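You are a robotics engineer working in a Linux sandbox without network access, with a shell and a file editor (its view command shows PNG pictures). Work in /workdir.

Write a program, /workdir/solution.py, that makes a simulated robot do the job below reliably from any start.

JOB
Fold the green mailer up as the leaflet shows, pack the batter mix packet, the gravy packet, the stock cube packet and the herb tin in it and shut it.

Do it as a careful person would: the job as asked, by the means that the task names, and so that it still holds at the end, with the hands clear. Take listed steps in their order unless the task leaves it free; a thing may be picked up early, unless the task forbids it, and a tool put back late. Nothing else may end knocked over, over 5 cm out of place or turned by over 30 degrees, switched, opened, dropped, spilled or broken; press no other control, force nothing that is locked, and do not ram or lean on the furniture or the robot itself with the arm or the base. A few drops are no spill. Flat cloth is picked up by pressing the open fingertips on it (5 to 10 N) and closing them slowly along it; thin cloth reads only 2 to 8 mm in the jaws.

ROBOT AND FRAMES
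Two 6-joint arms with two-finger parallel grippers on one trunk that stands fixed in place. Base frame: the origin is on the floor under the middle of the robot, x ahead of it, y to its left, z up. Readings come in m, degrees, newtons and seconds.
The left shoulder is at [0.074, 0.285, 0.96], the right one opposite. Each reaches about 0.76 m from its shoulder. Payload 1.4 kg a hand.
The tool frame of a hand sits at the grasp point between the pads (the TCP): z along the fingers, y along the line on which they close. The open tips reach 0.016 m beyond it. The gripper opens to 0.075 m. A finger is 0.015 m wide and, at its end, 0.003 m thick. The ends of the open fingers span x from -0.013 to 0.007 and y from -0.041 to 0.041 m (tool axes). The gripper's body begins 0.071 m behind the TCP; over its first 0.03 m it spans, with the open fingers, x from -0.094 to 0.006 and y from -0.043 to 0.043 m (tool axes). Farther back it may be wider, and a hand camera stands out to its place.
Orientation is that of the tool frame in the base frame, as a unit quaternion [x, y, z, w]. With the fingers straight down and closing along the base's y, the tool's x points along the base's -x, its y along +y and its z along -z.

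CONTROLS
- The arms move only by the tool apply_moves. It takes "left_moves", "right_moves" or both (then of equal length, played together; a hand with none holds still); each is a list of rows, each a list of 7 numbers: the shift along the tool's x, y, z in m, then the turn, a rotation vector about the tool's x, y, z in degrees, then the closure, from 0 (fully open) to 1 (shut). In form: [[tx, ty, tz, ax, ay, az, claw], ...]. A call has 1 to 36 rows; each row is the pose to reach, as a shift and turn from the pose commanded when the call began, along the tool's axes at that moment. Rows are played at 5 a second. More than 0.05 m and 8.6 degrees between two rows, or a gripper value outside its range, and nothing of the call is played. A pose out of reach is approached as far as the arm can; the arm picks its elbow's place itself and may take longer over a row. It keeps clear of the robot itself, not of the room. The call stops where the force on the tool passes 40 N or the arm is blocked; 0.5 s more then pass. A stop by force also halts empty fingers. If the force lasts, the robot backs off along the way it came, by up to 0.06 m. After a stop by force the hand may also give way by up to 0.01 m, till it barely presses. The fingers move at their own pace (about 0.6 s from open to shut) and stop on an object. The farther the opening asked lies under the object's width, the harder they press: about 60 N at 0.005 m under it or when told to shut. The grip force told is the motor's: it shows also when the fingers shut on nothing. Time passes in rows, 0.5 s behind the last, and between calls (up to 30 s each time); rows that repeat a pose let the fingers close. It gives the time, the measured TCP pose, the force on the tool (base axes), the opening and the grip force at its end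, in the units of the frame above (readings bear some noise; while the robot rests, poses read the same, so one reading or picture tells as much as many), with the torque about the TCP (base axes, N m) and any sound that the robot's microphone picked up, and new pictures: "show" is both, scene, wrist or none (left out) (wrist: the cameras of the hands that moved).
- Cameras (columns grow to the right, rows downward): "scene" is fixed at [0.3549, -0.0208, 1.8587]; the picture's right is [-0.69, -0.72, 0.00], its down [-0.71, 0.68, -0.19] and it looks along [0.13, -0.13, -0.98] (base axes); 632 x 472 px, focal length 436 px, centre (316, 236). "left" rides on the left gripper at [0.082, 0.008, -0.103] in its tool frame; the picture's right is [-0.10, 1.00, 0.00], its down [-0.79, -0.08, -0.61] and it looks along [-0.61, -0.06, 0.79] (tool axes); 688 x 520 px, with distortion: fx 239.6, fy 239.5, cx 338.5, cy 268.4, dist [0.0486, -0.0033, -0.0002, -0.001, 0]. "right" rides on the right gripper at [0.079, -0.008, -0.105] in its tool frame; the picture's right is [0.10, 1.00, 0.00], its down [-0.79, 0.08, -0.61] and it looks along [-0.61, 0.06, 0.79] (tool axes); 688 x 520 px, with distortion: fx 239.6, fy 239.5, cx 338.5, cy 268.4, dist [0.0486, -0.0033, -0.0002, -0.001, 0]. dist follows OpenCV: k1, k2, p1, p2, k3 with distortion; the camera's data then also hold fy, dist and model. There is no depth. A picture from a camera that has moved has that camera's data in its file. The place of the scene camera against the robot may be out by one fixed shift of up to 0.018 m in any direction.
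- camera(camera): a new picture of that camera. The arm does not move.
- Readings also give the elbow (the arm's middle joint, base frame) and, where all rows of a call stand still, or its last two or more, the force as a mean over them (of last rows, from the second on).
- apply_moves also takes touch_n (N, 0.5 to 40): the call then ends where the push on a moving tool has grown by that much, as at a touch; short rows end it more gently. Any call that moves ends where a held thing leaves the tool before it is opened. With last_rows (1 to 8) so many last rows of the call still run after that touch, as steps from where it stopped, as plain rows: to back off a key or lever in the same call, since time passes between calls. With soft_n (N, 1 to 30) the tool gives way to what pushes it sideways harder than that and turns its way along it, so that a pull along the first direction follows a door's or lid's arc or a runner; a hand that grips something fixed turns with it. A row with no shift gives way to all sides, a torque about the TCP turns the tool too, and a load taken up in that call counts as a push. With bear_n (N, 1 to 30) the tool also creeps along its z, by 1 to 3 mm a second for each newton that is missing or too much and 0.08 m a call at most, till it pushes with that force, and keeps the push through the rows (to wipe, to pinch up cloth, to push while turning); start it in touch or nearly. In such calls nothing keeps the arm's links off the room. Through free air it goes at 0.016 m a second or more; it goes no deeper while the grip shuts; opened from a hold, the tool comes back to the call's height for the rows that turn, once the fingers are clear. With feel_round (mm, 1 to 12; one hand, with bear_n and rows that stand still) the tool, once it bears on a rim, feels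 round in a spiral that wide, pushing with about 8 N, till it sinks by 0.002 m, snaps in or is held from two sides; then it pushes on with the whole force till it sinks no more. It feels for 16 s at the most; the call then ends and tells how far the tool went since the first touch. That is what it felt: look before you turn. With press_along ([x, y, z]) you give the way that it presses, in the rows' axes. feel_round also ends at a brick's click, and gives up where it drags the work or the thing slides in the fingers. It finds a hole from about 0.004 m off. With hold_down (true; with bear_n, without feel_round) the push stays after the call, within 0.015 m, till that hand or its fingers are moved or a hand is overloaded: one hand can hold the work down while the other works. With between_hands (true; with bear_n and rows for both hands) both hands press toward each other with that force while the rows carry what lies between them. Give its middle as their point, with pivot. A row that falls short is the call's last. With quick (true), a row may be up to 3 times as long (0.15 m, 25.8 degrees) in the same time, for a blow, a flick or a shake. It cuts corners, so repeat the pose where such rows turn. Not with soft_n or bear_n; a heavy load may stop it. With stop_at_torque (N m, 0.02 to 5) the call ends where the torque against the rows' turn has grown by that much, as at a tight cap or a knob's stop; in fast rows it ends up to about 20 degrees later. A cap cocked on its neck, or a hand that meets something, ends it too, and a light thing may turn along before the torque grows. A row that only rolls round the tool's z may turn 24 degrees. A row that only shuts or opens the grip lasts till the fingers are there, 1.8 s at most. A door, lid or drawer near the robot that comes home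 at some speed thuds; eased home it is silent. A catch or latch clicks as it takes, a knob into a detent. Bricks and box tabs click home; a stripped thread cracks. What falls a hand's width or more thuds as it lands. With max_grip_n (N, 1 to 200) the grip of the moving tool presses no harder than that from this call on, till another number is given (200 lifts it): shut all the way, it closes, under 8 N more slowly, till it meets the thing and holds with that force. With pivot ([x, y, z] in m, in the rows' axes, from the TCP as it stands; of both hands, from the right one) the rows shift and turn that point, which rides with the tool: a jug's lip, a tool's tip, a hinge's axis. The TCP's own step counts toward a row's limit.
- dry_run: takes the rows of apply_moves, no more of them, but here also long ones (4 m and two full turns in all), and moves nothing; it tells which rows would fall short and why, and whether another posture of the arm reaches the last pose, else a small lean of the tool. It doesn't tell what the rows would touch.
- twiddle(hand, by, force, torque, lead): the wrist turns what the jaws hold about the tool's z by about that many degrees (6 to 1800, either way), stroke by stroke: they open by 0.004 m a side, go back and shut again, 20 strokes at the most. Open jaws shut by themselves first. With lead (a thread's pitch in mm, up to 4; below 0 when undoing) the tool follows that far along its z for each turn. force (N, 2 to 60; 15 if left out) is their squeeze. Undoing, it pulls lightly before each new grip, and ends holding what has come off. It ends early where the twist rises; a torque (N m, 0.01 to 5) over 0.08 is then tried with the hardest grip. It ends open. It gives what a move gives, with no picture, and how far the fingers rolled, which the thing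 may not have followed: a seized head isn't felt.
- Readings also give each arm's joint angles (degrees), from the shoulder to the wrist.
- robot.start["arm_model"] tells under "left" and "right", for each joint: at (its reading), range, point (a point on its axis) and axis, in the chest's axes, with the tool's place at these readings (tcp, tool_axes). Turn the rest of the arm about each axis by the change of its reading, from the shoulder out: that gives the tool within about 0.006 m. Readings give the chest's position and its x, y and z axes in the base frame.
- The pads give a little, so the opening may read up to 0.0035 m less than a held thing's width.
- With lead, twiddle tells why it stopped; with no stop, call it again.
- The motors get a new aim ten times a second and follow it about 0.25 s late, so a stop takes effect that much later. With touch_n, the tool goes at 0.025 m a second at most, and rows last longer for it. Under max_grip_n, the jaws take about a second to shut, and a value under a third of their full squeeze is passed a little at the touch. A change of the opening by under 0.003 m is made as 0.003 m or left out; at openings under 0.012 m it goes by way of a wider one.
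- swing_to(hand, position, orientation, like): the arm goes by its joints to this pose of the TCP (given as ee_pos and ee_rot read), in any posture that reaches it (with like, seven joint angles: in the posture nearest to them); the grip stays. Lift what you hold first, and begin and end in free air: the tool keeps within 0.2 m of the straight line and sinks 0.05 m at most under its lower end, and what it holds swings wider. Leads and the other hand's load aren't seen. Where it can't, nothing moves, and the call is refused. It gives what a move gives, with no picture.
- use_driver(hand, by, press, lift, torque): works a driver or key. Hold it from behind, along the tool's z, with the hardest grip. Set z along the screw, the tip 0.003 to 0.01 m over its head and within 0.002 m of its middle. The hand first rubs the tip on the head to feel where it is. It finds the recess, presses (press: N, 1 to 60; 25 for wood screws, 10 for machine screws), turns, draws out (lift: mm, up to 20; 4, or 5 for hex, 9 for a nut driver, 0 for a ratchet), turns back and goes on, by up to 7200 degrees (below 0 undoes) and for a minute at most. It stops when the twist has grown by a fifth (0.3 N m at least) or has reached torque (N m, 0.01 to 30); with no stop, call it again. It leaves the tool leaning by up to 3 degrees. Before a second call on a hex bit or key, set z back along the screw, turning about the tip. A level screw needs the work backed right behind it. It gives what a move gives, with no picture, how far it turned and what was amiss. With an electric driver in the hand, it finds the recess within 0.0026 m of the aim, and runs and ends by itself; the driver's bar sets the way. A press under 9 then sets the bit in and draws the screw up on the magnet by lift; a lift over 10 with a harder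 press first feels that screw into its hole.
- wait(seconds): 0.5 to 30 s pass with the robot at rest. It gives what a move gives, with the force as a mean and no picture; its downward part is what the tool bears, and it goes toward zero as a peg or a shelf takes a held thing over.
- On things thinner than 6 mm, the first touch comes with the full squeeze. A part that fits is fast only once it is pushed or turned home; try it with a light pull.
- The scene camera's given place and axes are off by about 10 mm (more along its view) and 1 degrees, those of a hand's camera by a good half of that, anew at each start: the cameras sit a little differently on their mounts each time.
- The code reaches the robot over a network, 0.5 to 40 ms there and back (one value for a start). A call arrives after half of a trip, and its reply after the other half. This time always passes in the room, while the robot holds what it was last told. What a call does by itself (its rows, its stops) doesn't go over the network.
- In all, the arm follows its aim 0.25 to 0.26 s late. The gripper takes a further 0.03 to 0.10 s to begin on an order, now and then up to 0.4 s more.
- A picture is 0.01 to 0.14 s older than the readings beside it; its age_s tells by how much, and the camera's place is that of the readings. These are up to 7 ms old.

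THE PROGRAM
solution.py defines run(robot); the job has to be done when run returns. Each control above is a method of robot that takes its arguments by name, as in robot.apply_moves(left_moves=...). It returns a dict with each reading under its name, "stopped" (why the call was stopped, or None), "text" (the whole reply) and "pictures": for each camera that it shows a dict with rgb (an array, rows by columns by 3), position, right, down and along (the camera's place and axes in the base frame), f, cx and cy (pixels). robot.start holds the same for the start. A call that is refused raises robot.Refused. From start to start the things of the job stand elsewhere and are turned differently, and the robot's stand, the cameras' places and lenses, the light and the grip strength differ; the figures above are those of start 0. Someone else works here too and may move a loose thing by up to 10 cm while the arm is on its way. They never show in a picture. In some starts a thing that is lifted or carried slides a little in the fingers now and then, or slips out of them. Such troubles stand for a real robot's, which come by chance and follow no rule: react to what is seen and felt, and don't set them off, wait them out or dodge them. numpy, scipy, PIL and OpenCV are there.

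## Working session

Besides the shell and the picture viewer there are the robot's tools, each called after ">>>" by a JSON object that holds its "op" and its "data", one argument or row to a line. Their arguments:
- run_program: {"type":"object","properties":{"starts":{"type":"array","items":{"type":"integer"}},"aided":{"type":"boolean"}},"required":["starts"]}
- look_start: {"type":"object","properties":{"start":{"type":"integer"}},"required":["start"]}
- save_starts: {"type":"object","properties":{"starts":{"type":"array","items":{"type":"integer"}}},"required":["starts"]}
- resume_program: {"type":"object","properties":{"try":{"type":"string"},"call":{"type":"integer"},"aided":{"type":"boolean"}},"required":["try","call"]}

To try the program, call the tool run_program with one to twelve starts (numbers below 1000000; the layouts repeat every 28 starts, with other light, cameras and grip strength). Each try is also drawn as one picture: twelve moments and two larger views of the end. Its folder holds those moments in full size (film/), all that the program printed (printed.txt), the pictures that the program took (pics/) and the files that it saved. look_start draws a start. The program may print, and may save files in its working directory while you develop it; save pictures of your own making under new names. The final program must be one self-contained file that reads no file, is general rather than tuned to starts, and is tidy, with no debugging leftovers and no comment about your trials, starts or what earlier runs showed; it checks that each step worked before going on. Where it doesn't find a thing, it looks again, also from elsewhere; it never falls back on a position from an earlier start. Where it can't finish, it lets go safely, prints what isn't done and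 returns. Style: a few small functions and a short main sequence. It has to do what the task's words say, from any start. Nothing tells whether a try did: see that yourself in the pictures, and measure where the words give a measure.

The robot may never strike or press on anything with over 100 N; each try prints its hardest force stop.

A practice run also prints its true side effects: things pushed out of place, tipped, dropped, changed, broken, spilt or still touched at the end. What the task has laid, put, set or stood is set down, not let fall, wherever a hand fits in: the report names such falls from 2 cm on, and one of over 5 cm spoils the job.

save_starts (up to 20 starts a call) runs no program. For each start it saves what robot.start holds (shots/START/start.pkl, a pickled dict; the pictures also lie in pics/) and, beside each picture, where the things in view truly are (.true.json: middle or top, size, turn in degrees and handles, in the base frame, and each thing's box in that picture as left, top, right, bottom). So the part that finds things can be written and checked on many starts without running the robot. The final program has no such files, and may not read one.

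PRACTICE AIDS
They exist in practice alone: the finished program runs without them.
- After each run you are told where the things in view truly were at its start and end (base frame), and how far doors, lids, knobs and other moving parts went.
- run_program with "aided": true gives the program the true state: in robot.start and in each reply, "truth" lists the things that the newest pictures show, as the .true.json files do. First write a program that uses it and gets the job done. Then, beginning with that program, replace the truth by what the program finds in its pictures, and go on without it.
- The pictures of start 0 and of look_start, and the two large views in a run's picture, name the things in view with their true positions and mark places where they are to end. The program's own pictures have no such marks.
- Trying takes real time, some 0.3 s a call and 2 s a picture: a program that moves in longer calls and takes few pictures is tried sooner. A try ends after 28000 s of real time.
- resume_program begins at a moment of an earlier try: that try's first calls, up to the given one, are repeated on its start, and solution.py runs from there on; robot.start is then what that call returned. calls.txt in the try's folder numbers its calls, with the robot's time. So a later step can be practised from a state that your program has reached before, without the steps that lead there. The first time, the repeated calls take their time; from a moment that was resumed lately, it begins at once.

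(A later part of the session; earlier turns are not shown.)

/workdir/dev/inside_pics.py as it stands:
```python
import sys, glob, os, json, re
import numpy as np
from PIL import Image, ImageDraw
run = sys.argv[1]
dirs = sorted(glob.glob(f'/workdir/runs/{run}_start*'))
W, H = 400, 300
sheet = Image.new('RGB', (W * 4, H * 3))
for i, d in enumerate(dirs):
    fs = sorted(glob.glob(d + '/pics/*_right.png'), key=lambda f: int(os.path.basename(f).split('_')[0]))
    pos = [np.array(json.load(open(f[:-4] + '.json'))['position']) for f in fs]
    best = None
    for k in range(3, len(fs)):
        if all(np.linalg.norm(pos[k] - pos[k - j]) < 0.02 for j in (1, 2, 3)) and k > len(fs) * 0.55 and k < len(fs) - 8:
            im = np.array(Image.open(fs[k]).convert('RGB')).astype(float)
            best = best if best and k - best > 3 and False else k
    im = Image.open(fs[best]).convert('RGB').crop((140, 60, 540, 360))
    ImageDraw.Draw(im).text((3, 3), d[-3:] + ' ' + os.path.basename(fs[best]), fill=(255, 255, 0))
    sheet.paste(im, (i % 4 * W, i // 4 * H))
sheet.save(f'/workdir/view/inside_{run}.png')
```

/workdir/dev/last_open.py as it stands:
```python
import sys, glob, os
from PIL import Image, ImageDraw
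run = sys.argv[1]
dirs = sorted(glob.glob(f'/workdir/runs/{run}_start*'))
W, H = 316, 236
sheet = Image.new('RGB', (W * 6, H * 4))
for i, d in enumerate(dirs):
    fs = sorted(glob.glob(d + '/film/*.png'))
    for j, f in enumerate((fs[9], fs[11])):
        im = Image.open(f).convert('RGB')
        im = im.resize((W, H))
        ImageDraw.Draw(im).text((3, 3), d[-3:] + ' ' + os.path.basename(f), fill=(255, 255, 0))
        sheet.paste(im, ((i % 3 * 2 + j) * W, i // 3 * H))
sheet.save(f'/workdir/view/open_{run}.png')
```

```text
truly, parts that move: green mailer right front ear turns from 90 (shut) to 0 (open) degrees: -0 at the start, -69.2 to 157.3 on the way, 89.6 at the end; green mailer right wall top turns from 90 (shut) to 0 (open) degrees: 0 at the start, 0 to 99.7 on the way, 83.1 at the end; green mailer right inner wall turns from 90 (shut) to 0 (open) degrees: 0 at the start, 0 to 98.3 on the way, 96.2 at the end; green mailer right outer wall turns from 90 (shut) to 0 (open) degrees: 0 at the start, 0 to 90.5 on the way, 89.6 at the end; green mailer right back ear turns from 90 (shut) to 0 (open) degrees: 0 at the start, -55.5 to 154.4 on the way, 89.6 at the end; green mailer front wall turns from 90 (shut) to 0 (open) degrees: 0 at the start, 0 to 158.4 on the way, 89.2 at the end; green mailer back wall turns from 90 (shut) to 0 (open) degrees: -0 at the start, -0 to 156.1 on the way, 91.2 at the end; green mailer right lid wing turns from 90 (shut) to 0 (open) degrees: 0 at the start, 0 to 154.8 on the way, 89.1 at the end
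The mailer is folded, packed and shut.

start 221: the program ran to its end; ended at 1419 s after 1042 calls; force stops 1, the hardest at 40 N; side effects: none; picture: runs/154_start221/film.png
truly, at the start (base frame, m): green mailer middle [0.461, 0.276, 0.741], turned -84.0 degrees; batter mix packet middle [0.385, -0.156, 0.755], turned 80.0 degrees; gravy packet middle [0.457, -0.172, 0.754], turned 75.0 degrees; stock cube packet middle [0.529, -0.188, 0.753], turned 79.0 degrees; herb tin middle [0.602, -0.204, 0.754], turned 74.0 degrees; green mailer right front ear middle [0.378, 0.131, 0.741], turned to -0.0 degrees (shut 90.0, open 0.0); green mailer front wall middle [0.362, 0.265, 0.741], turned to 0.0 degrees (shut 90.0, open 0.0); green mailer right outer wall middle [0.476, 0.136, 0.741], turned to 0.0 degrees (shut 90.0, open 0.0); green mailer right wall top middle [0.479, 0.1, 0.741], turned to 0.0 degrees (shut 90.0, open 0.0); green mailer right inner wall middle [0.483, 0.065, 0.741], turned to 0.0 degrees (shut 90.0, open 0.0); green mailer left front ear middle [0.349, 0.4, 0.741], turned to -0.0 degrees (shut 90.0, open 0.0); pot stand frame middle [0.555, -0.565, 0.749], turned -90.0 degrees; green mailer right back ear middle [0.572, 0.152, 0.741], turned to 0.0 degrees (shut 90.0, open 0.0); green mailer back wall middle [0.559, 0.286, 0.741], turned to -0.0 degrees (shut 90.0, open 0.0); green mailer left outer wall middle [0.446, 0.416, 0.741], turned to 0.0 degrees (shut 90.0, open 0.0); green mailer left wall top middle [0.442, 0.452, 0.741], turned to 0.0 degrees (shut 90.0, open 0.0)
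truly, at the end (base frame, m): green mailer left wall top middle [0.374, 0.302, 0.807], turned to 82.0 degrees (shut 90.0, open 0.0); green mailer left outer wall middle [0.374, 0.306, 0.774], turned to 89.6 degrees (shut 90.0, open 0.0); green mailer left lid wing middle [0.374, 0.295, 0.78], turned to 89.1 degrees (shut 90.0, open 0.0); green mailer left inner wall middle [0.375, 0.299, 0.775], turned to 97.3 degrees (shut 90.0, open 0.0); green mailer right wall top middle [0.379, 0.092, 0.807], turned to 89.0 degrees (shut 90.0, open 0.0); green mailer right outer wall middle [0.379, 0.089, 0.774], turned to 89.6 degrees (shut 90.0, open 0.0); green mailer right inner wall middle [0.379, 0.096, 0.775], turned to 90.4 degrees (shut 90.0, open 0.0); green mailer right lid wing middle [0.379, 0.101, 0.78], turned to 92.5 degrees (shut 90.0, open 0.0); green mailer lid middle [0.377, 0.197, 0.804], turned to 90.9 degrees (shut 90.0, open 0.0); green mailer front wall middle [0.31, 0.196, 0.774], turned to 89.2 degrees (shut 90.0, open 0.0); green mailer tuck flap middle [0.313, 0.196, 0.773], turned to 88.8 degrees (shut 90.0, open 0.0); green mailer back wall middle [0.443, 0.199, 0.774], turned to 91.2 degrees (shut 90.0, open 0.0); small steel tray middle [0.491, -0.179, 0.746], turned 77.0 degrees
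truly, parts that move: green mailer right front ear turns from 90 (shut) to 0 (open) degrees: -0 at the start, -30.5 to 159.7 on the way, 89.6 at the end; green mailer front wall turns from 90 (shut) to 0 (open) degrees: 0 at the start, 0 to 147.8 on the way, 89.2 at the end; green mailer right outer wall turns from 90 (shut) to 0 (open) degrees: 0 at the start, 0 to 90.4 on the way, 89.6 at the end; green mailer right wall top turns from 90 (shut) to 0 (open) degrees: 0 at the start, 0 to 98.4 on the way, 89 at the end; green mailer right inner wall turns from 90 (shut) to 0 (open) degrees: 0 at the start, 0 to 98.3 on the way, 90.4 at the end; green mailer left front ear turns from 90 (shut) to 0 (open) degrees: -0 at the start, -30.5 to 159.7 on the way, 89.6 at the end; green mailer right back ear turns from 90 (shut) to 0 (open) degrees: 0 at the start, -39.8 to 154.7 on the way, 90 at the end; green mailer back wall turns from 90 (shut) to 0 (open) degrees: -0 at the start, -0 to 151.5 on the way, 91.2 at the end
Stopped in pack_item: stopped in row 2 (right hand): the force on the tool passed its limit at 40 N (the readings are from after the stop); the commanded pose is now the measured one
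The mailer is folded, packed and shut.

start 222: the program ran to its end; ended at 1265 s after 928 calls; force stops 0; side effects: none; picture: runs/154_start222/film.png
truly, at the start (base frame, m): green mailer middle [0.388, 0.104, 0.741], turned -56.0 degrees; batter mix packet middle [0.546, -0.287, 0.755], turned -73.0 degrees; green mailer inside top [0.391, 0.106, 0.743], turned -56.0 degrees; gravy packet middle [0.474, -0.305, 0.754], turned -78.0 degrees; stock cube packet middle [0.402, -0.323, 0.753], turned -74.0 degrees; herb tin middle [0.331, -0.342, 0.754], turned -79.0 degrees; green mailer front wall middle [0.306, 0.049, 0.741], turned to 0.0 degrees (shut 90.0, open 0.0); green mailer left front ear middle [0.231, 0.161, 0.741], turned to -0.0 degrees (shut 90.0, open 0.0); green mailer right front ear middle [0.382, -0.062, 0.741], turned to -0.0 degrees (shut 90.0, open 0.0); green mailer left outer wall middle [0.309, 0.221, 0.741], turned to 0.0 degrees (shut 90.0, open 0.0); green mailer right outer wall middle [0.466, -0.013, 0.741], turned to 0.0 degrees (shut 90.0, open 0.0); green mailer left wall top middle [0.289, 0.251, 0.741], turned to 0.0 degrees (shut 90.0, open 0.0); green mailer back wall middle [0.47, 0.159, 0.741], turned to -0.0 degrees (shut 90.0, open 0.0); green mailer right wall top middle [0.486, -0.043, 0.741], turned to 0.0 degrees (shut 90.0, open 0.0); green mailer left inner wall middle [0.269, 0.28, 0.741], turned to 0.0 degrees (shut 90.0, open 0.0); small steel tray middle [0.441, -0.314, 0.746], turned -76.0 degrees
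truly, at the end (base frame, m): green mailer middle [0.389, 0.181, 0.741], turned -91.0 degrees; green mailer left wall top middle [0.391, 0.286, 0.807], turned to 82.8 degrees (shut 90.0, open 0.0); green mailer left outer wall middle [0.391, 0.289, 0.774], turned to 89.6 degrees (shut 90.0, open 0.0); green mailer left lid wing middle [0.391, 0.278, 0.78], turned to 89.1 degrees (shut 90.0, open 0.0); green mailer left inner wall middle [0.391, 0.282, 0.775], turned to 96.5 degrees (shut 90.0, open 0.0); green mailer right wall top middle [0.387, 0.075, 0.807], turned to 81.8 degrees (shut 90.0, open 0.0); green mailer right outer wall middle [0.387, 0.072, 0.774], turned to 89.6 degrees (shut 90.0, open 0.0); green mailer right inner wall middle [0.387, 0.079, 0.775], turned to 97.5 degrees (shut 90.0, open 0.0); green mailer right lid wing middle [0.387, 0.084, 0.78], turned to 91.2 degrees (shut 90.0, open 0.0); green mailer lid middle [0.389, 0.181, 0.804], turned to 90.9 degrees (shut 90.0, open 0.0); green mailer front wall middle [0.322, 0.182, 0.774], turned to 89.2 degrees (shut 90.0, open 0.0); green mailer tuck flap middle [0.325, 0.182, 0.773], turned to 88.8 degrees (shut 90.0, open 0.0); green mailer back wall middle [0.455, 0.179, 0.774], turned to 91.2 degrees (shut 90.0, open 0.0); small steel tray middle [0.441, -0.313, 0.746], turned -76.0 degrees
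truly, parts that move: green mailer front wall turns from 90 (shut) to 0 (open) degrees: 0 at the start, 0 to 154.1 on the way, 89.2 at the end; green mailer left front ear turns from 90 (shut) to 0 (open) degrees: -0 at the start, -54.9 to 154 on the way, 89.6 at the end; green mailer right front ear turns from 90 (shut) to 0 (open) degrees: -0 at the start, -54.8 to 155.6 on the way, 89.6 at the end; green mailer left outer wall turns from 90 (shut) to 0 (open) degrees: 0 at the start, 0 to 90.4 on the way, 89.6 at the end; green mailer right outer wall turns from 90 (shut) to 0 (open) degrees: 0 at the start, 0 to 90.4 on the way, 89.6 at the end; green mailer left wall top turns from 90 (shut) to 0 (open) degrees: 0 at the start, 0 to 99.5 on the way, 82.8 at the end; green mailer back wall turns from 90 (shut) to 0 (open) degrees: -0 at the start, -0 to 153.9 on the way, 91.2 at the end; green mailer right wall top turns from 90 (shut) to 0 (open) degrees: 0 at the start, -0.2 to 96.8 on the way, 81.8 at the end
The mailer is folded, packed and shut.

start 223: the program ran to its end; ended at 1412 s after 1031 calls; force stops 0; side effects: none; picture: runs/154_start223/film.png
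truly, at the start (base frame, m): green mailer middle [0.372, 0.143, 0.741], turned -79.0 degrees; batter mix packet middle [0.325, -0.185, 0.755], turned -17.0 degrees; green mailer inside top [0.376, 0.144, 0.743], turned -79.0 degrees; gravy packet middle [0.299, -0.254, 0.754], turned -22.0 degrees; stock cube packet middle [0.274, -0.324, 0.753], turned -18.0 degrees; herb tin middle [0.248, -0.393, 0.754], turned -23.0 degrees; green mailer right front ear middle [0.301, -0.007, 0.741], turned to -0.0 degrees (shut 90.0, open 0.0); green mailer front wall middle [0.275, 0.125, 0.741], turned to 0.0 degrees (shut 90.0, open 0.0); small steel tray middle [0.287, -0.286, 0.746], turned -20.0 degrees; green mailer right outer wall middle [0.398, 0.005, 0.741], turned to 0.0 degrees (shut 90.0, open 0.0); green mailer right wall top middle [0.405, -0.03, 0.741], turned to 0.0 degrees (shut 90.0, open 0.0); green mailer right inner wall middle [0.411, -0.065, 0.741], turned to 0.0 degrees (shut 90.0, open 0.0); green mailer left front ear middle [0.251, 0.258, 0.741], turned to -0.0 degrees (shut 90.0, open 0.0); green mailer right back ear middle [0.493, 0.029, 0.741], turned to 0.0 degrees (shut 90.0, open 0.0); green mailer back wall middle [0.469, 0.162, 0.741], turned to -0.0 degrees (shut 90.0, open 0.0); green mailer left outer wall middle [0.346, 0.282, 0.741], turned to 0.0 degrees (shut 90.0, open 0.0)
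truly, at the end (base frame, m): green mailer left wall top middle [0.387, 0.296, 0.807], turned to 82.7 degrees (shut 90.0, open 0.0); green mailer left outer wall middle [0.387, 0.3, 0.774], turned to 89.6 degrees (shut 90.0, open 0.0); green mailer left lid wing middle [0.388, 0.289, 0.78], turned to 89.1 degrees (shut 90.0, open 0.0); green mailer left inner wall middle [0.388, 0.293, 0.775], turned to 96.6 degrees (shut 90.0, open 0.0); green mailer right wall top middle [0.401, 0.086, 0.807], turned to 83.2 degrees (shut 90.0, open 0.0); green mailer right outer wall middle [0.401, 0.083, 0.774], turned to 89.6 degrees (shut 90.0, open 0.0); green mailer right lid wing middle [0.4, 0.094, 0.78], turned to 89.1 degrees (shut 90.0, open 0.0); green mailer right inner wall middle [0.4, 0.09, 0.775], turned to 96.1 degrees (shut 90.0, open 0.0); green mailer lid middle [0.394, 0.191, 0.804], turned to 90.9 degrees (shut 90.0, open 0.0); green mailer front wall middle [0.327, 0.187, 0.774], turned to 89.2 degrees (shut 90.0, open 0.0); green mailer tuck flap middle [0.33, 0.187, 0.773], turned to 88.8 degrees (shut 90.0, open 0.0); green mailer back wall middle [0.46, 0.196, 0.774], turned to 91.2 degrees (shut 90.0, open 0.0); small steel tray middle [0.286, -0.29, 0.746], turned -20.0 degrees
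truly, parts that move: green mailer right front ear turns from 90 (shut) to 0 (open) degrees: -0 at the start, -50.2 to 156.1 on the way, 89.6 at the end; green mailer front wall turns from 90 (shut) to 0 (open) degrees: 0 at the start, 0 to 152.7 on the way, 89.2 at the end; green mailer right outer wall turns from 90 (shut) to 0 (open) degrees: 0 at the start, 0 to 90.4 on the way, 89.6 at the end; green mailer right wall top turns from 90 (shut) to 0 (open) degrees: 0 at the start, -0.2 to 98.2 on the way, 83.2 at the end; green mailer right inner wall turns from 90 (shut) to 0 (open) degrees: 0 at the start, -0.2 to 99.9 on the way, 96.1 at the end; green mailer left front ear turns from 90 (shut) to 0 (open) degrees: -0 at the start, -50.2 to 156.3 on the way, 89.6 at the end; green mailer right back ear turns from 90 (shut) to 0 (open) degrees: 0 at the start, -45.6 to 154.4 on the way, 89.6 at the end; green mailer back wall turns from 90 (shut) to 0 (open) degrees: -0 at the start, -0 to 152.9 on the way, 91.2 at the end
Stopped in pack_item: the stock cube packet didn't get to its place
Stopped in pack_item: out of reach, approached as far as the arm can: row 1 (row 1: the arm would meet the robot's body; short by 0.003 m and 0.0 degrees)
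The mailer is folded, packed and shut.

start 224: the program ran to its end; ended at 1248 s after 917 calls; force stops 0; side effects: none; picture: runs/154_start224/film.png
truly, at the start (base frame, m): green mailer middle [0.436, 0.118, 0.741], turned -87.0 degrees; batter mix packet middle [0.554, -0.396, 0.755], turned -133.0 degrees; green mailer inside top [0.44, 0.118, 0.743], turned -87.0 degrees; gravy packet middle [0.502, -0.343, 0.754], turned -138.0 degrees; stock cube packet middle [0.45, -0.29, 0.753], turned -134.0 degrees; herb tin middle [0.399, -0.238, 0.754], turned -139.0 degrees; green mailer right front ear middle [0.345, -0.021, 0.741], turned to -0.0 degrees (shut 90.0, open 0.0); green mailer front wall middle [0.337, 0.113, 0.741], turned to 0.0 degrees (shut 90.0, open 0.0); green mailer right outer wall middle [0.443, -0.023, 0.741], turned to 0.0 degrees (shut 90.0, open 0.0); green mailer right wall top middle [0.445, -0.059, 0.741], turned to 0.0 degrees (shut 90.0, open 0.0); green mailer right inner wall middle [0.446, -0.094, 0.741], turned to 0.0 degrees (shut 90.0, open 0.0); green mailer left front ear middle [0.332, 0.248, 0.741], turned to -0.0 degrees (shut 90.0, open 0.0); green mailer right back ear middle [0.54, -0.012, 0.741], turned to 0.0 degrees (shut 90.0, open 0.0); green mailer left outer wall middle [0.429, 0.259, 0.741], turned to 0.0 degrees (shut 90.0, open 0.0); green mailer back wall middle [0.535, 0.123, 0.741], turned to -0.0 degrees (shut 90.0, open 0.0); green mailer left wall top middle [0.428, 0.295, 0.741], turned to 0.0 degrees (shut 90.0, open 0.0)
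truly, at the end (base frame, m): green mailer middle [0.388, 0.173, 0.741], turned -93.0 degrees; green mailer left wall top middle [0.393, 0.279, 0.807], turned to 83.4 degrees (shut 90.0, open 0.0); green mailer left outer wall middle [0.393, 0.282, 0.774], turned to 89.6 degrees (shut 90.0, open 0.0); green mailer left lid wing middle [0.392, 0.271, 0.78], turned to 89.1 degrees (shut 90.0, open 0.0); green mailer left inner wall middle [0.393, 0.275, 0.775], turned to 95.9 degrees (shut 90.0, open 0.0); green mailer right wall top middle [0.383, 0.068, 0.806], turned to 93.8 degrees (shut 90.0, open 0.0); green mailer right outer wall middle [0.383, 0.065, 0.774], turned to 89.6 degrees (shut 90.0, open 0.0); green mailer right inner wall middle [0.384, 0.072, 0.774], turned to 85.5 degrees (shut 90.0, open 0.0); green mailer right lid wing middle [0.384, 0.078, 0.78], turned to 93.6 degrees (shut 90.0, open 0.0); green mailer lid middle [0.388, 0.173, 0.804], turned to 90.9 degrees (shut 90.0, open 0.0); green mailer front wall middle [0.321, 0.176, 0.774], turned to 89.2 degrees (shut 90.0, open 0.0); green mailer tuck flap middle [0.324, 0.176, 0.773], turned to 88.8 degrees (shut 90.0, open 0.0); green mailer back wall middle [0.454, 0.171, 0.774], turned to 91.2 degrees (shut 90.0, open 0.0); small steel tray middle [0.478, -0.319, 0.746], turned -136.0 degrees
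truly, parts that move: green mailer right front ear turns from 90 (shut) to 0 (open) degrees: -0 at the start, -50.7 to 159.5 on the way, 89.6 at the end; green mailer front wall turns from 90 (shut) to 0 (open) degrees: 0 at the start, 0 to 152.9 on the way, 89.2 at the end; green mailer right outer wall turns from 90 (shut) to 0 (open) degrees: 0 at the start, 0 to 90.4 on the way, 89.6 at the end; green mailer right wall top turns from 90 (shut) to 0 (open) degrees: 0 at the start, -1.2 to 99.7 on the way, 93.8 at the end; green mailer right inner wall turns from 90 (shut) to 0 (open) degrees: 0 at the start, -1 to 107.4 on the way, 85.5 at the end; green mailer left front ear turns from 90 (shut) to 0 (open) degrees: -0 at the start, -50.7 to 157.3 on the way, 89.6 at the end; green mailer right back ear turns from 90 (shut) to 0 (open) degrees: 0 at the start, -46.2 to 155.4 on the way, 90.1 at the end; green mailer left outer wall turns from 90 (shut) to 0 (open) degrees: 0 at the start, 0 to 90.4 on the way, 89.6 at the end
The mailer is folded, packed and shut.

start 225: the program ran to its end; ended at 1296 s after 954 calls; force stops 0; side effects: none; picture: runs/154_start225/film.png
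truly, at the start (base frame, m): green mailer middle [0.416, 0.127, 0.741], turned -109.0 degrees; batter mix packet middle [0.386, -0.205, 0.755], turned 83.0 degrees; green mailer inside top [0.42, 0.126, 0.743], turned -109.0 degrees; gravy packet middle [0.459, -0.218, 0.754], turned 78.0 degrees; stock cube packet middle [0.532, -0.231, 0.753], turned 82.0 degrees; herb tin middle [0.605, -0.245, 0.754], turned 77.0 degrees; green mailer right front ear middle [0.279, 0.032, 0.741], turned to -0.0 degrees (shut 90.0, open 0.0); green mailer right outer wall middle [0.37, -0.006, 0.741], turned to 0.0 degrees (shut 90.0, open 0.0); green mailer right wall top middle [0.358, -0.04, 0.741], turned to 0.0 degrees (shut 90.0, open 0.0); green mailer right inner wall middle [0.346, -0.073, 0.741], turned to 0.0 degrees (shut 90.0, open 0.0); green mailer front wall middle [0.323, 0.16, 0.741], turned to 0.0 degrees (shut 90.0, open 0.0); small steel tray middle [0.492, -0.224, 0.746], turned 80.0 degrees; green mailer right back ear middle [0.464, -0.033, 0.741], turned to 0.0 degrees (shut 90.0, open 0.0); green mailer back wall middle [0.51, 0.094, 0.741], turned to -0.0 degrees (shut 90.0, open 0.0); green mailer left front ear middle [0.368, 0.287, 0.741], turned to -0.0 degrees (shut 90.0, open 0.0); green mailer left outer wall middle [0.462, 0.26, 0.741], turned to 0.0 degrees (shut 90.0, open 0.0)
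truly, at the end (base frame, m): green mailer middle [0.387, 0.192, 0.741], turned -89.0 degrees; green mailer left wall top middle [0.385, 0.297, 0.807], turned to 83.3 degrees (shut 90.0, open 0.0); green mailer left outer wall middle [0.385, 0.3, 0.774], turned to 89.6 degrees (shut 90.0, open 0.0); green mailer left lid wing middle [0.385, 0.289, 0.78], turned to 89.1 degrees (shut 90.0, open 0.0); green mailer left inner wall middle [0.385, 0.293, 0.775], turned to 96.0 degrees (shut 90.0, open 0.0); green mailer right wall top middle [0.39, 0.087, 0.807], turned to 84.2 degrees (shut 90.0, open 0.0); green mailer right outer wall middle [0.39, 0.083, 0.774], turned to 89.6 degrees (shut 90.0, open 0.0); green mailer right inner wall middle [0.39, 0.091, 0.775], turned to 95.1 degrees (shut 90.0, open 0.0); green mailer right lid wing middle [0.389, 0.096, 0.78], turned to 91.7 degrees (shut 90.0, open 0.0); green mailer lid middle [0.388, 0.192, 0.804], turned to 90.9 degrees (shut 90.0, open 0.0); green mailer front wall middle [0.32, 0.19, 0.774], turned to 89.2 degrees (shut 90.0, open 0.0); green mailer tuck flap middle [0.323, 0.19, 0.773], turned to 88.8 degrees (shut 90.0, open 0.0); green mailer back wall middle [0.453, 0.193, 0.774], turned to 91.2 degrees (shut 90.0, open 0.0); small steel tray middle [0.493, -0.224, 0.746], turned 80.0 degrees
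truly, parts that move: green mailer right front ear turns from 90 (shut) to 0 (open) degrees: -0 at the start, -57.6 to 161.1 on the way, 89.6 at the end; green mailer right outer wall turns from 90 (shut) to 0 (open) degrees: 0 at the start, 0 to 90.4 on the way, 89.6 at the end; green mailer right wall top turns from 90 (shut) to 0 (open) degrees: 0 at the start, -0.6 to 98.1 on the way, 84.2 at the end; green mailer right inner wall turns from 90 (shut) to 0 (open) degrees: 0 at the start, -0.5 to 100.7 on the way, 95.1 at the end; green mailer front wall turns from 90 (shut) to 0 (open) degrees: 0 at the start, 0 to 155.7 on the way, 89.2 at the end; green mailer right back ear turns from 90 (shut) to 0 (open) degrees: 0 at the start, -35.7 to 155.5 on the way, 90 at the end; green mailer back wall turns from 90 (shut) to 0 (open) degrees: -0 at the start, -0 to 150.4 on the way, 91.2 at the end; green mailer left front ear turns from 90 (shut) to 0 (open) degrees: -0 at the start, -60.7 to 163.1 on the way, 89.6 at the end
Stopped in slide_blank: a fingertip came down past the table's edge
The mailer is folded, packed and shut.

start 226: the program ran to its end; ended at 1266 s after 938 calls; force stops 0; side effects: none; picture: runs/154_start226/film.png
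truly, at the start (base frame, m): green mailer middle [0.401, 0.178, 0.741], turned -127.0 degrees; batter mix packet middle [0.578, -0.393, 0.755], turned -154.0 degrees; green mailer inside top [0.404, 0.176, 0.743], turned -127.0 degrees; gravy packet middle [0.548, -0.325, 0.754], turned -159.0 degrees; stock cube packet middle [0.519, -0.257, 0.753], turned -155.0 degrees; herb tin middle [0.49, -0.189, 0.754], turned -160.0 degrees; green mailer right wall top middle [0.295, 0.037, 0.741], turned to 0.0 degrees (shut 90.0, open 0.0); green mailer right outer wall middle [0.317, 0.065, 0.741], turned to 0.0 degrees (shut 90.0, open 0.0); green mailer right inner wall middle [0.274, 0.008, 0.741], turned to 0.0 degrees (shut 90.0, open 0.0); green mailer right front ear middle [0.242, 0.129, 0.741], turned to -0.0 degrees (shut 90.0, open 0.0); green mailer right back ear middle [0.399, 0.012, 0.741], turned to 0.0 degrees (shut 90.0, open 0.0); green mailer front wall middle [0.322, 0.237, 0.741], turned to 0.0 degrees (shut 90.0, open 0.0); green mailer back wall middle [0.48, 0.119, 0.741], turned to -0.0 degrees (shut 90.0, open 0.0); green mailer right lid wing middle [0.487, -0.037, 0.741], turned to 0.0 degrees (shut 90.0, open 0.0); pot stand frame middle [0.505, -0.715, 0.749], turned -90.0 degrees; green mailer lid middle [0.558, 0.061, 0.741], turned to 0.0 degrees (shut 90.0, open 0.0)
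truly, at the end (base frame, m): green mailer middle [0.396, 0.189, 0.741], turned -86.0 degrees; green mailer left wall top middle [0.388, 0.294, 0.807], turned to 81.9 degrees (shut 90.0, open 0.0); green mailer left outer wall middle [0.388, 0.297, 0.774], turned to 89.6 degrees (shut 90.0, open 0.0); green mailer left lid wing middle [0.389, 0.285, 0.78], turned to 91.6 degrees (shut 90.0, open 0.0); green mailer left inner wall middle [0.389, 0.29, 0.775], turned to 97.5 degrees (shut 90.0, open 0.0); green mailer right wall top middle [0.404, 0.084, 0.807], turned to 86.1 degrees (shut 90.0, open 0.0); green mailer right outer wall middle [0.404, 0.08, 0.774], turned to 89.6 degrees (shut 90.0, open 0.0); green mailer right inner wall middle [0.404, 0.088, 0.775], turned to 93.2 degrees (shut 90.0, open 0.0); green mailer right lid wing middle [0.403, 0.093, 0.78], turned to 91.8 degrees (shut 90.0, open 0.0); green mailer lid middle [0.396, 0.189, 0.804], turned to 90.9 degrees (shut 90.0, open 0.0); green mailer front wall middle [0.329, 0.184, 0.774], turned to 89.2 degrees (shut 90.0, open 0.0); green mailer tuck flap middle [0.332, 0.184, 0.773], turned to 88.8 degrees (shut 90.0, open 0.0); green mailer back wall middle [0.462, 0.194, 0.774], turned to 91.2 degrees (shut 90.0, open 0.0); small steel tray middle [0.535, -0.294, 0.746], turned -157.0 degrees
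truly, parts that move: green mailer right wall top turns from 90 (shut) to 0 (open) degrees: 0 at the start, 0 to 98.7 on the way, 86.1 at the end; green mailer right outer wall turns from 90 (shut) to 0 (open) degrees: 0 at the start, -0.1 to 90.4 on the way, 89.6 at the end; green mailer right inner wall turns from 90 (shut) to 0 (open) degrees: 0 at the start, 0 to 100.3 on the way, 93.2 at the end; green mailer right front ear turns from 90 (shut) to 0 (open) degrees: -0 at the start, -53.8 to 154.7 on the way, 89.6 at the end; green mailer right back ear turns from 90 (shut) to 0 (open) degrees: 0 at the start, -34.5 to 154.6 on the way, 89.6 at the end; green mailer front wall turns from 90 (shut) to 0 (open) degrees: 0 at the start, 0 to 154.1 on the way, 89.2 at the end; green mailer back wall turns from 90 (shut) to 0 (open) degrees: -0 at the start, -0 to 150.1 on the way, 91.2 at the end; green mailer right lid wing turns from 90 (shut) to 0 (open) degrees: 0 at the start, 0 to 159.2 on the way, 91.8 at the end
The mailer is folded, packed and shut.

start 227: the program ran to its end; ended at 1460 s after 1054 calls; force stops 0; side effects: none; picture: runs/154_start227/film.png
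truly, at the start (base frame, m): green mailer middle [0.414, 0.246, 0.741], turned -85.0 degrees; batter mix packet middle [0.499, -0.105, 0.755], turned -40.0 degrees; green mailer inside top [0.418, 0.246, 0.743], turned -85.0 degrees; gravy packet middle [0.448, -0.158, 0.754], turned -46.0 degrees; stock cube packet middle [0.397, -0.212, 0.753], turned -41.0 degrees; herb tin middle [0.347, -0.266, 0.754], turned -47.0 degrees; green mailer right front ear middle [0.328, 0.103, 0.741], turned to -0.0 degrees (shut 90.0, open 0.0); small steel tray middle [0.425, -0.183, 0.746], turned -44.0 degrees; green mailer front wall middle [0.315, 0.237, 0.741], turned to 0.0 degrees (shut 90.0, open 0.0); green mailer right outer wall middle [0.426, 0.106, 0.741], turned to 0.0 degrees (shut 90.0, open 0.0); green mailer right wall top middle [0.43, 0.07, 0.741], turned to 0.0 degrees (shut 90.0, open 0.0); green mailer right inner wall middle [0.433, 0.035, 0.741], turned to 0.0 degrees (shut 90.0, open 0.0); green mailer right back ear middle [0.523, 0.12, 0.741], turned to 0.0 degrees (shut 90.0, open 0.0); green mailer left front ear middle [0.304, 0.371, 0.741], turned to -0.0 degrees (shut 90.0, open 0.0); green mailer back wall middle [0.512, 0.255, 0.741], turned to -0.0 degrees (shut 90.0, open 0.0); green mailer left outer wall middle [0.401, 0.386, 0.741], turned to 0.0 degrees (shut 90.0, open 0.0)
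truly, at the end (base frame, m): green mailer left wall top middle [0.368, 0.293, 0.807], turned to 82.4 degrees (shut 90.0, open 0.0); green mailer left outer wall middle [0.368, 0.297, 0.774], turned to 89.6 degrees (shut 90.0, open 0.0); green mailer left lid wing middle [0.368, 0.285, 0.78], turned to 89.2 degrees (shut 90.0, open 0.0); green mailer left inner wall middle [0.368, 0.29, 0.775], turned to 96.9 degrees (shut 90.0, open 0.0); green mailer right wall top middle [0.38, 0.083, 0.807], turned to 82.6 degrees (shut 90.0, open 0.0); green mailer right outer wall middle [0.38, 0.08, 0.774], turned to 89.6 degrees (shut 90.0, open 0.0); green mailer right lid wing middle [0.379, 0.091, 0.78], turned to 89.1 degrees (shut 90.0, open 0.0); green mailer right inner wall middle [0.38, 0.087, 0.775], turned to 96.7 degrees (shut 90.0, open 0.0); green mailer lid middle [0.374, 0.188, 0.804], turned to 90.9 degrees (shut 90.0, open 0.0); small steel tray middle [0.425, -0.183, 0.746], turned -44.0 degrees; green mailer front wall middle [0.307, 0.185, 0.774], turned to 89.2 degrees (shut 90.0, open 0.0); green mailer tuck flap middle [0.31, 0.185, 0.773], turned to 88.8 degrees (shut 90.0, open 0.0); green mailer back wall middle [0.44, 0.192, 0.774], turned to 91.2 degrees (shut 90.0, open 0.0)
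truly, parts that move: green mailer right front ear turns from 90 (shut) to 0 (open) degrees: -0 at the start, -68.5 to 157.3 on the way, 89.6 at the end; green mailer front wall turns from 90 (shut) to 0 (open) degrees: 0 at the start, 0 to 158.2 on the way, 89.2 at the end; green mailer right outer wall turns from 90 (shut) to 0 (open) degrees: 0 at the start, -0.1 to 90.5 on the way, 89.6 at the end; green mailer right wall top turns from 90 (shut) to 0 (open) degrees: 0 at the start, -0.3 to 99.8 on the way, 82.6 at the end; green mailer right inner wall turns from 90 (shut) to 0 (open) degrees: 0 at the start, -0.1 to 99.5 on the way, 96.7 at the end; green mailer right back ear turns from 90 (shut) to 0 (open) degrees: 0 at the start, -58.3 to 148.7 on the way, 89.9 at the end; green mailer left front ear turns from 90 (shut) to 0 (open) degrees: -0 at the start, -68.5 to 163.1 on the way, 89.6 at the end; green mailer back wall turns from 90 (shut) to 0 (open) degrees: -0 at the start, -0 to 157 on the way, 91.2 at the end
The mailer is folded, packed and shut.

start 228: the program ran to its end; ended at 1242 s after 905 calls; force stops 0; side effects: none; picture: runs/154_start228/film.png
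truly, at the start (base frame, m): green mailer middle [0.298, 0.075, 0.741], turned -42.0 degrees; batter mix packet middle [0.422, -0.267, 0.755], turned 45.0 degrees; green mailer inside top [0.3, 0.078, 0.743], turned -42.0 degrees; gravy packet middle [0.471, -0.322, 0.754], turned 40.0 degrees; stock cube packet middle [0.52, -0.377, 0.753], turned 44.0 degrees; herb tin middle [0.57, -0.432, 0.754], turned 39.0 degrees; green mailer front wall middle [0.232, 0.002, 0.741], turned to 0.0 degrees (shut 90.0, open 0.0); green mailer right front ear middle [0.332, -0.087, 0.741], turned to -0.0 degrees (shut 90.0, open 0.0); green mailer right outer wall middle [0.402, -0.019, 0.741], turned to 0.0 degrees (shut 90.0, open 0.0); green mailer right wall top middle [0.429, -0.043, 0.741], turned to 0.0 degrees (shut 90.0, open 0.0); green mailer left front ear middle [0.132, 0.093, 0.741], turned to -0.0 degrees (shut 90.0, open 0.0); green mailer back wall middle [0.364, 0.149, 0.741], turned to -0.0 degrees (shut 90.0, open 0.0); green mailer right inner wall middle [0.455, -0.067, 0.741], turned to 0.0 degrees (shut 90.0, open 0.0); green mailer left outer wall middle [0.193, 0.17, 0.741], turned to 0.0 degrees (shut 90.0, open 0.0); green mailer right back ear middle [0.463, 0.058, 0.741], turned to 0.0 degrees (shut 90.0, open 0.0); green mailer left wall top middle [0.166, 0.194, 0.741], turned to 0.0 degrees (shut 90.0, open 0.0)
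truly, at the end (base frame, m): green mailer left wall top middle [0.4, 0.281, 0.807], turned to 81.7 degrees (shut 90.0, open 0.0); green mailer left outer wall middle [0.4, 0.284, 0.774], turned to 89.6 degrees (shut 90.0, open 0.0); green mailer left lid wing middle [0.399, 0.273, 0.78], turned to 89.1 degrees (shut 90.0, open 0.0); green mailer left inner wall middle [0.399, 0.277, 0.775], turned to 97.6 degrees (shut 90.0, open 0.0); green mailer right wall top middle [0.393, 0.071, 0.807], turned to 82.4 degrees (shut 90.0, open 0.0); green mailer right outer wall middle [0.393, 0.067, 0.774], turned to 89.6 degrees (shut 90.0, open 0.0); green mailer right inner wall middle [0.393, 0.074, 0.775], turned to 96.9 degrees (shut 90.0, open 0.0); green mailer right lid wing middle [0.393, 0.079, 0.78], turned to 91.1 degrees (shut 90.0, open 0.0); green mailer lid middle [0.397, 0.176, 0.804], turned to 90.9 degrees (shut 90.0, open 0.0); green mailer front wall middle [0.33, 0.178, 0.774], turned to 89.2 degrees (shut 90.0, open 0.0); green mailer tuck flap middle [0.333, 0.178, 0.773], turned to 88.8 degrees (shut 90.0, open 0.0); green mailer back wall middle [0.462, 0.174, 0.774], turned to 91.2 degrees (shut 90.0, open 0.0); small steel tray middle [0.494, -0.347, 0.746], turned 42.0 degrees
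truly, parts that move: green mailer front wall turns from 90 (shut) to 0 (open) degrees: 0 at the start, 0 to 154.4 on the way, 89.2 at the end; green mailer right front ear turns from 90 (shut) to 0 (open) degrees: -0 at the start, -53.1 to 157.7 on the way, 89.6 at the end; green mailer right outer wall turns from 90 (shut) to 0 (open) degrees: 0 at the start, 0 to 90.4 on the way, 89.6 at the end; green mailer right wall top turns from 90 (shut) to 0 (open) degrees: 0 at the start, -0.7 to 99.2 on the way, 82.4 at the end; green mailer left front ear turns from 90 (shut) to 0 (open) degrees: -0 at the start, -56.4 to 157.6 on the way, 89.6 at the end; green mailer back wall turns from 90 (shut) to 0 (open) degrees: -0 at the start, -0 to 153 on the way, 91.2 at the end; green mailer right inner wall turns from 90 (shut) to 0 (open) degrees: 0 at the start, -0.5 to 100.6 on the way, 96.9 at the end; green mailer left outer wall turns from 90 (shut) to 0 (open) degrees: 0 at the start, 0 to 90.4 on the way, 89.6 at the end
The mailer is folded, packed and shut.

start 229: the program ran to its end; ended at 1354 s after 985 calls; force stops 0; side effects: none; picture: runs/154_start229/film.png
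truly, at the start (base frame, m): green mailer middle [0.449, 0.132, 0.741], turned -125.0 degrees; batter mix packet middle [0.492, -0.162, 0.755], turned -18.0 degrees; green mailer inside top [0.453, 0.13, 0.743], turned -125.0 degrees; gravy packet middle [0.465, -0.231, 0.754], turned -23.0 degrees; stock cube packet middle [0.438, -0.3, 0.753], turned -19.0 degrees; herb tin middle [0.412, -0.369, 0.754], turned -24.0 degrees; green mailer right front ear middle [0.292, 0.077, 0.741], turned to -0.0 degrees (shut 90.0, open 0.0); green mailer right wall top middle [0.349, -0.014, 0.741], turned to 0.0 degrees (shut 90.0, open 0.0); green mailer right outer wall middle [0.369, 0.016, 0.741], turned to 0.0 degrees (shut 90.0, open 0.0); green mailer right inner wall middle [0.329, -0.043, 0.741], turned to 0.0 degrees (shut 90.0, open 0.0); small steel tray middle [0.453, -0.263, 0.746], turned -21.0 degrees; green mailer front wall middle [0.368, 0.188, 0.741], turned to 0.0 degrees (shut 90.0, open 0.0); green mailer right back ear middle [0.453, -0.034, 0.741], turned to 0.0 degrees (shut 90.0, open 0.0); green mailer right lid wing middle [0.543, -0.08, 0.741], turned to 0.0 degrees (shut 90.0, open 0.0); green mailer back wall middle [0.531, 0.076, 0.741], turned to -0.0 degrees (shut 90.0, open 0.0); green mailer left front ear middle [0.445, 0.299, 0.741], turned to -0.0 degrees (shut 90.0, open 0.0)
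truly, at the end (base frame, m): green mailer left wall top middle [0.385, 0.279, 0.807], turned to 83.2 degrees (shut 90.0, open 0.0); green mailer left outer wall middle [0.385, 0.282, 0.774], turned to 89.6 degrees (shut 90.0, open 0.0); green mailer left lid wing middle [0.385, 0.271, 0.78], turned to 89.1 degrees (shut 90.0, open 0.0); green mailer left inner wall middle [0.385, 0.275, 0.775], turned to 96.1 degrees (shut 90.0, open 0.0); green mailer right wall top middle [0.392, 0.068, 0.807], turned to 82.8 degrees (shut 90.0, open 0.0); green mailer right outer wall middle [0.392, 0.065, 0.774], turned to 89.6 degrees (shut 90.0, open 0.0); green mailer right inner wall middle [0.392, 0.072, 0.775], turned to 96.5 degrees (shut 90.0, open 0.0); green mailer right lid wing middle [0.391, 0.076, 0.78], turned to 89.1 degrees (shut 90.0, open 0.0); green mailer lid middle [0.388, 0.174, 0.804], turned to 90.9 degrees (shut 90.0, open 0.0); green mailer front wall middle [0.321, 0.171, 0.774], turned to 89.2 degrees (shut 90.0, open 0.0); green mailer tuck flap middle [0.324, 0.171, 0.773], turned to 88.8 degrees (shut 90.0, open 0.0); green mailer back wall middle [0.454, 0.176, 0.774], turned to 91.2 degrees (shut 90.0, open 0.0); small steel tray middle [0.453, -0.263, 0.746], turned -21.0 degrees
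truly, parts that move: green mailer right front ear turns from 90 (shut) to 0 (open) degrees: -0 at the start, -53.5 to 156.4 on the way, 89.6 at the end; green mailer right wall top turns from 90 (shut) to 0 (open) degrees: 0 at the start, 0 to 98.6 on the way, 82.8 at the end; green mailer right outer wall turns from 90 (shut) to 0 (open) degrees: 0 at the start, -0.1 to 90.4 on the way, 89.6 at the end; green mailer right inner wall turns from 90 (shut) to 0 (open) degrees: 0 at the start, 0 to 100.1 on the way, 96.5 at the end; green mailer front wall turns from 90 (shut) to 0 (open) degrees: 0 at the start, 0 to 154.1 on the way, 89.2 at the end; green mailer right back ear turns from 90 (shut) to 0 (open) degrees: 0 at the start, -37 to 154.4 on the way, 90 at the end; green mailer right lid wing turns from 90 (shut) to 0 (open) degrees: 0 at the start, -0.2 to 149.7 on the way, 89.1 at the end; green mailer back wall turns from 90 (shut) to 0 (open) degrees: -0 at the start, -0 to 150.7 on the way, 91.2 at the end
Stopped in slide_blank: a fingertip came down past the table's edge
The mailer is folded, packed and shut.
```

```bash
cd /workdir; python3 dev/last_open.py 154; python3 dev/inside_pics.py 154; ls view | grep 154
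```

```text
inside_154.png
open_154.png
```

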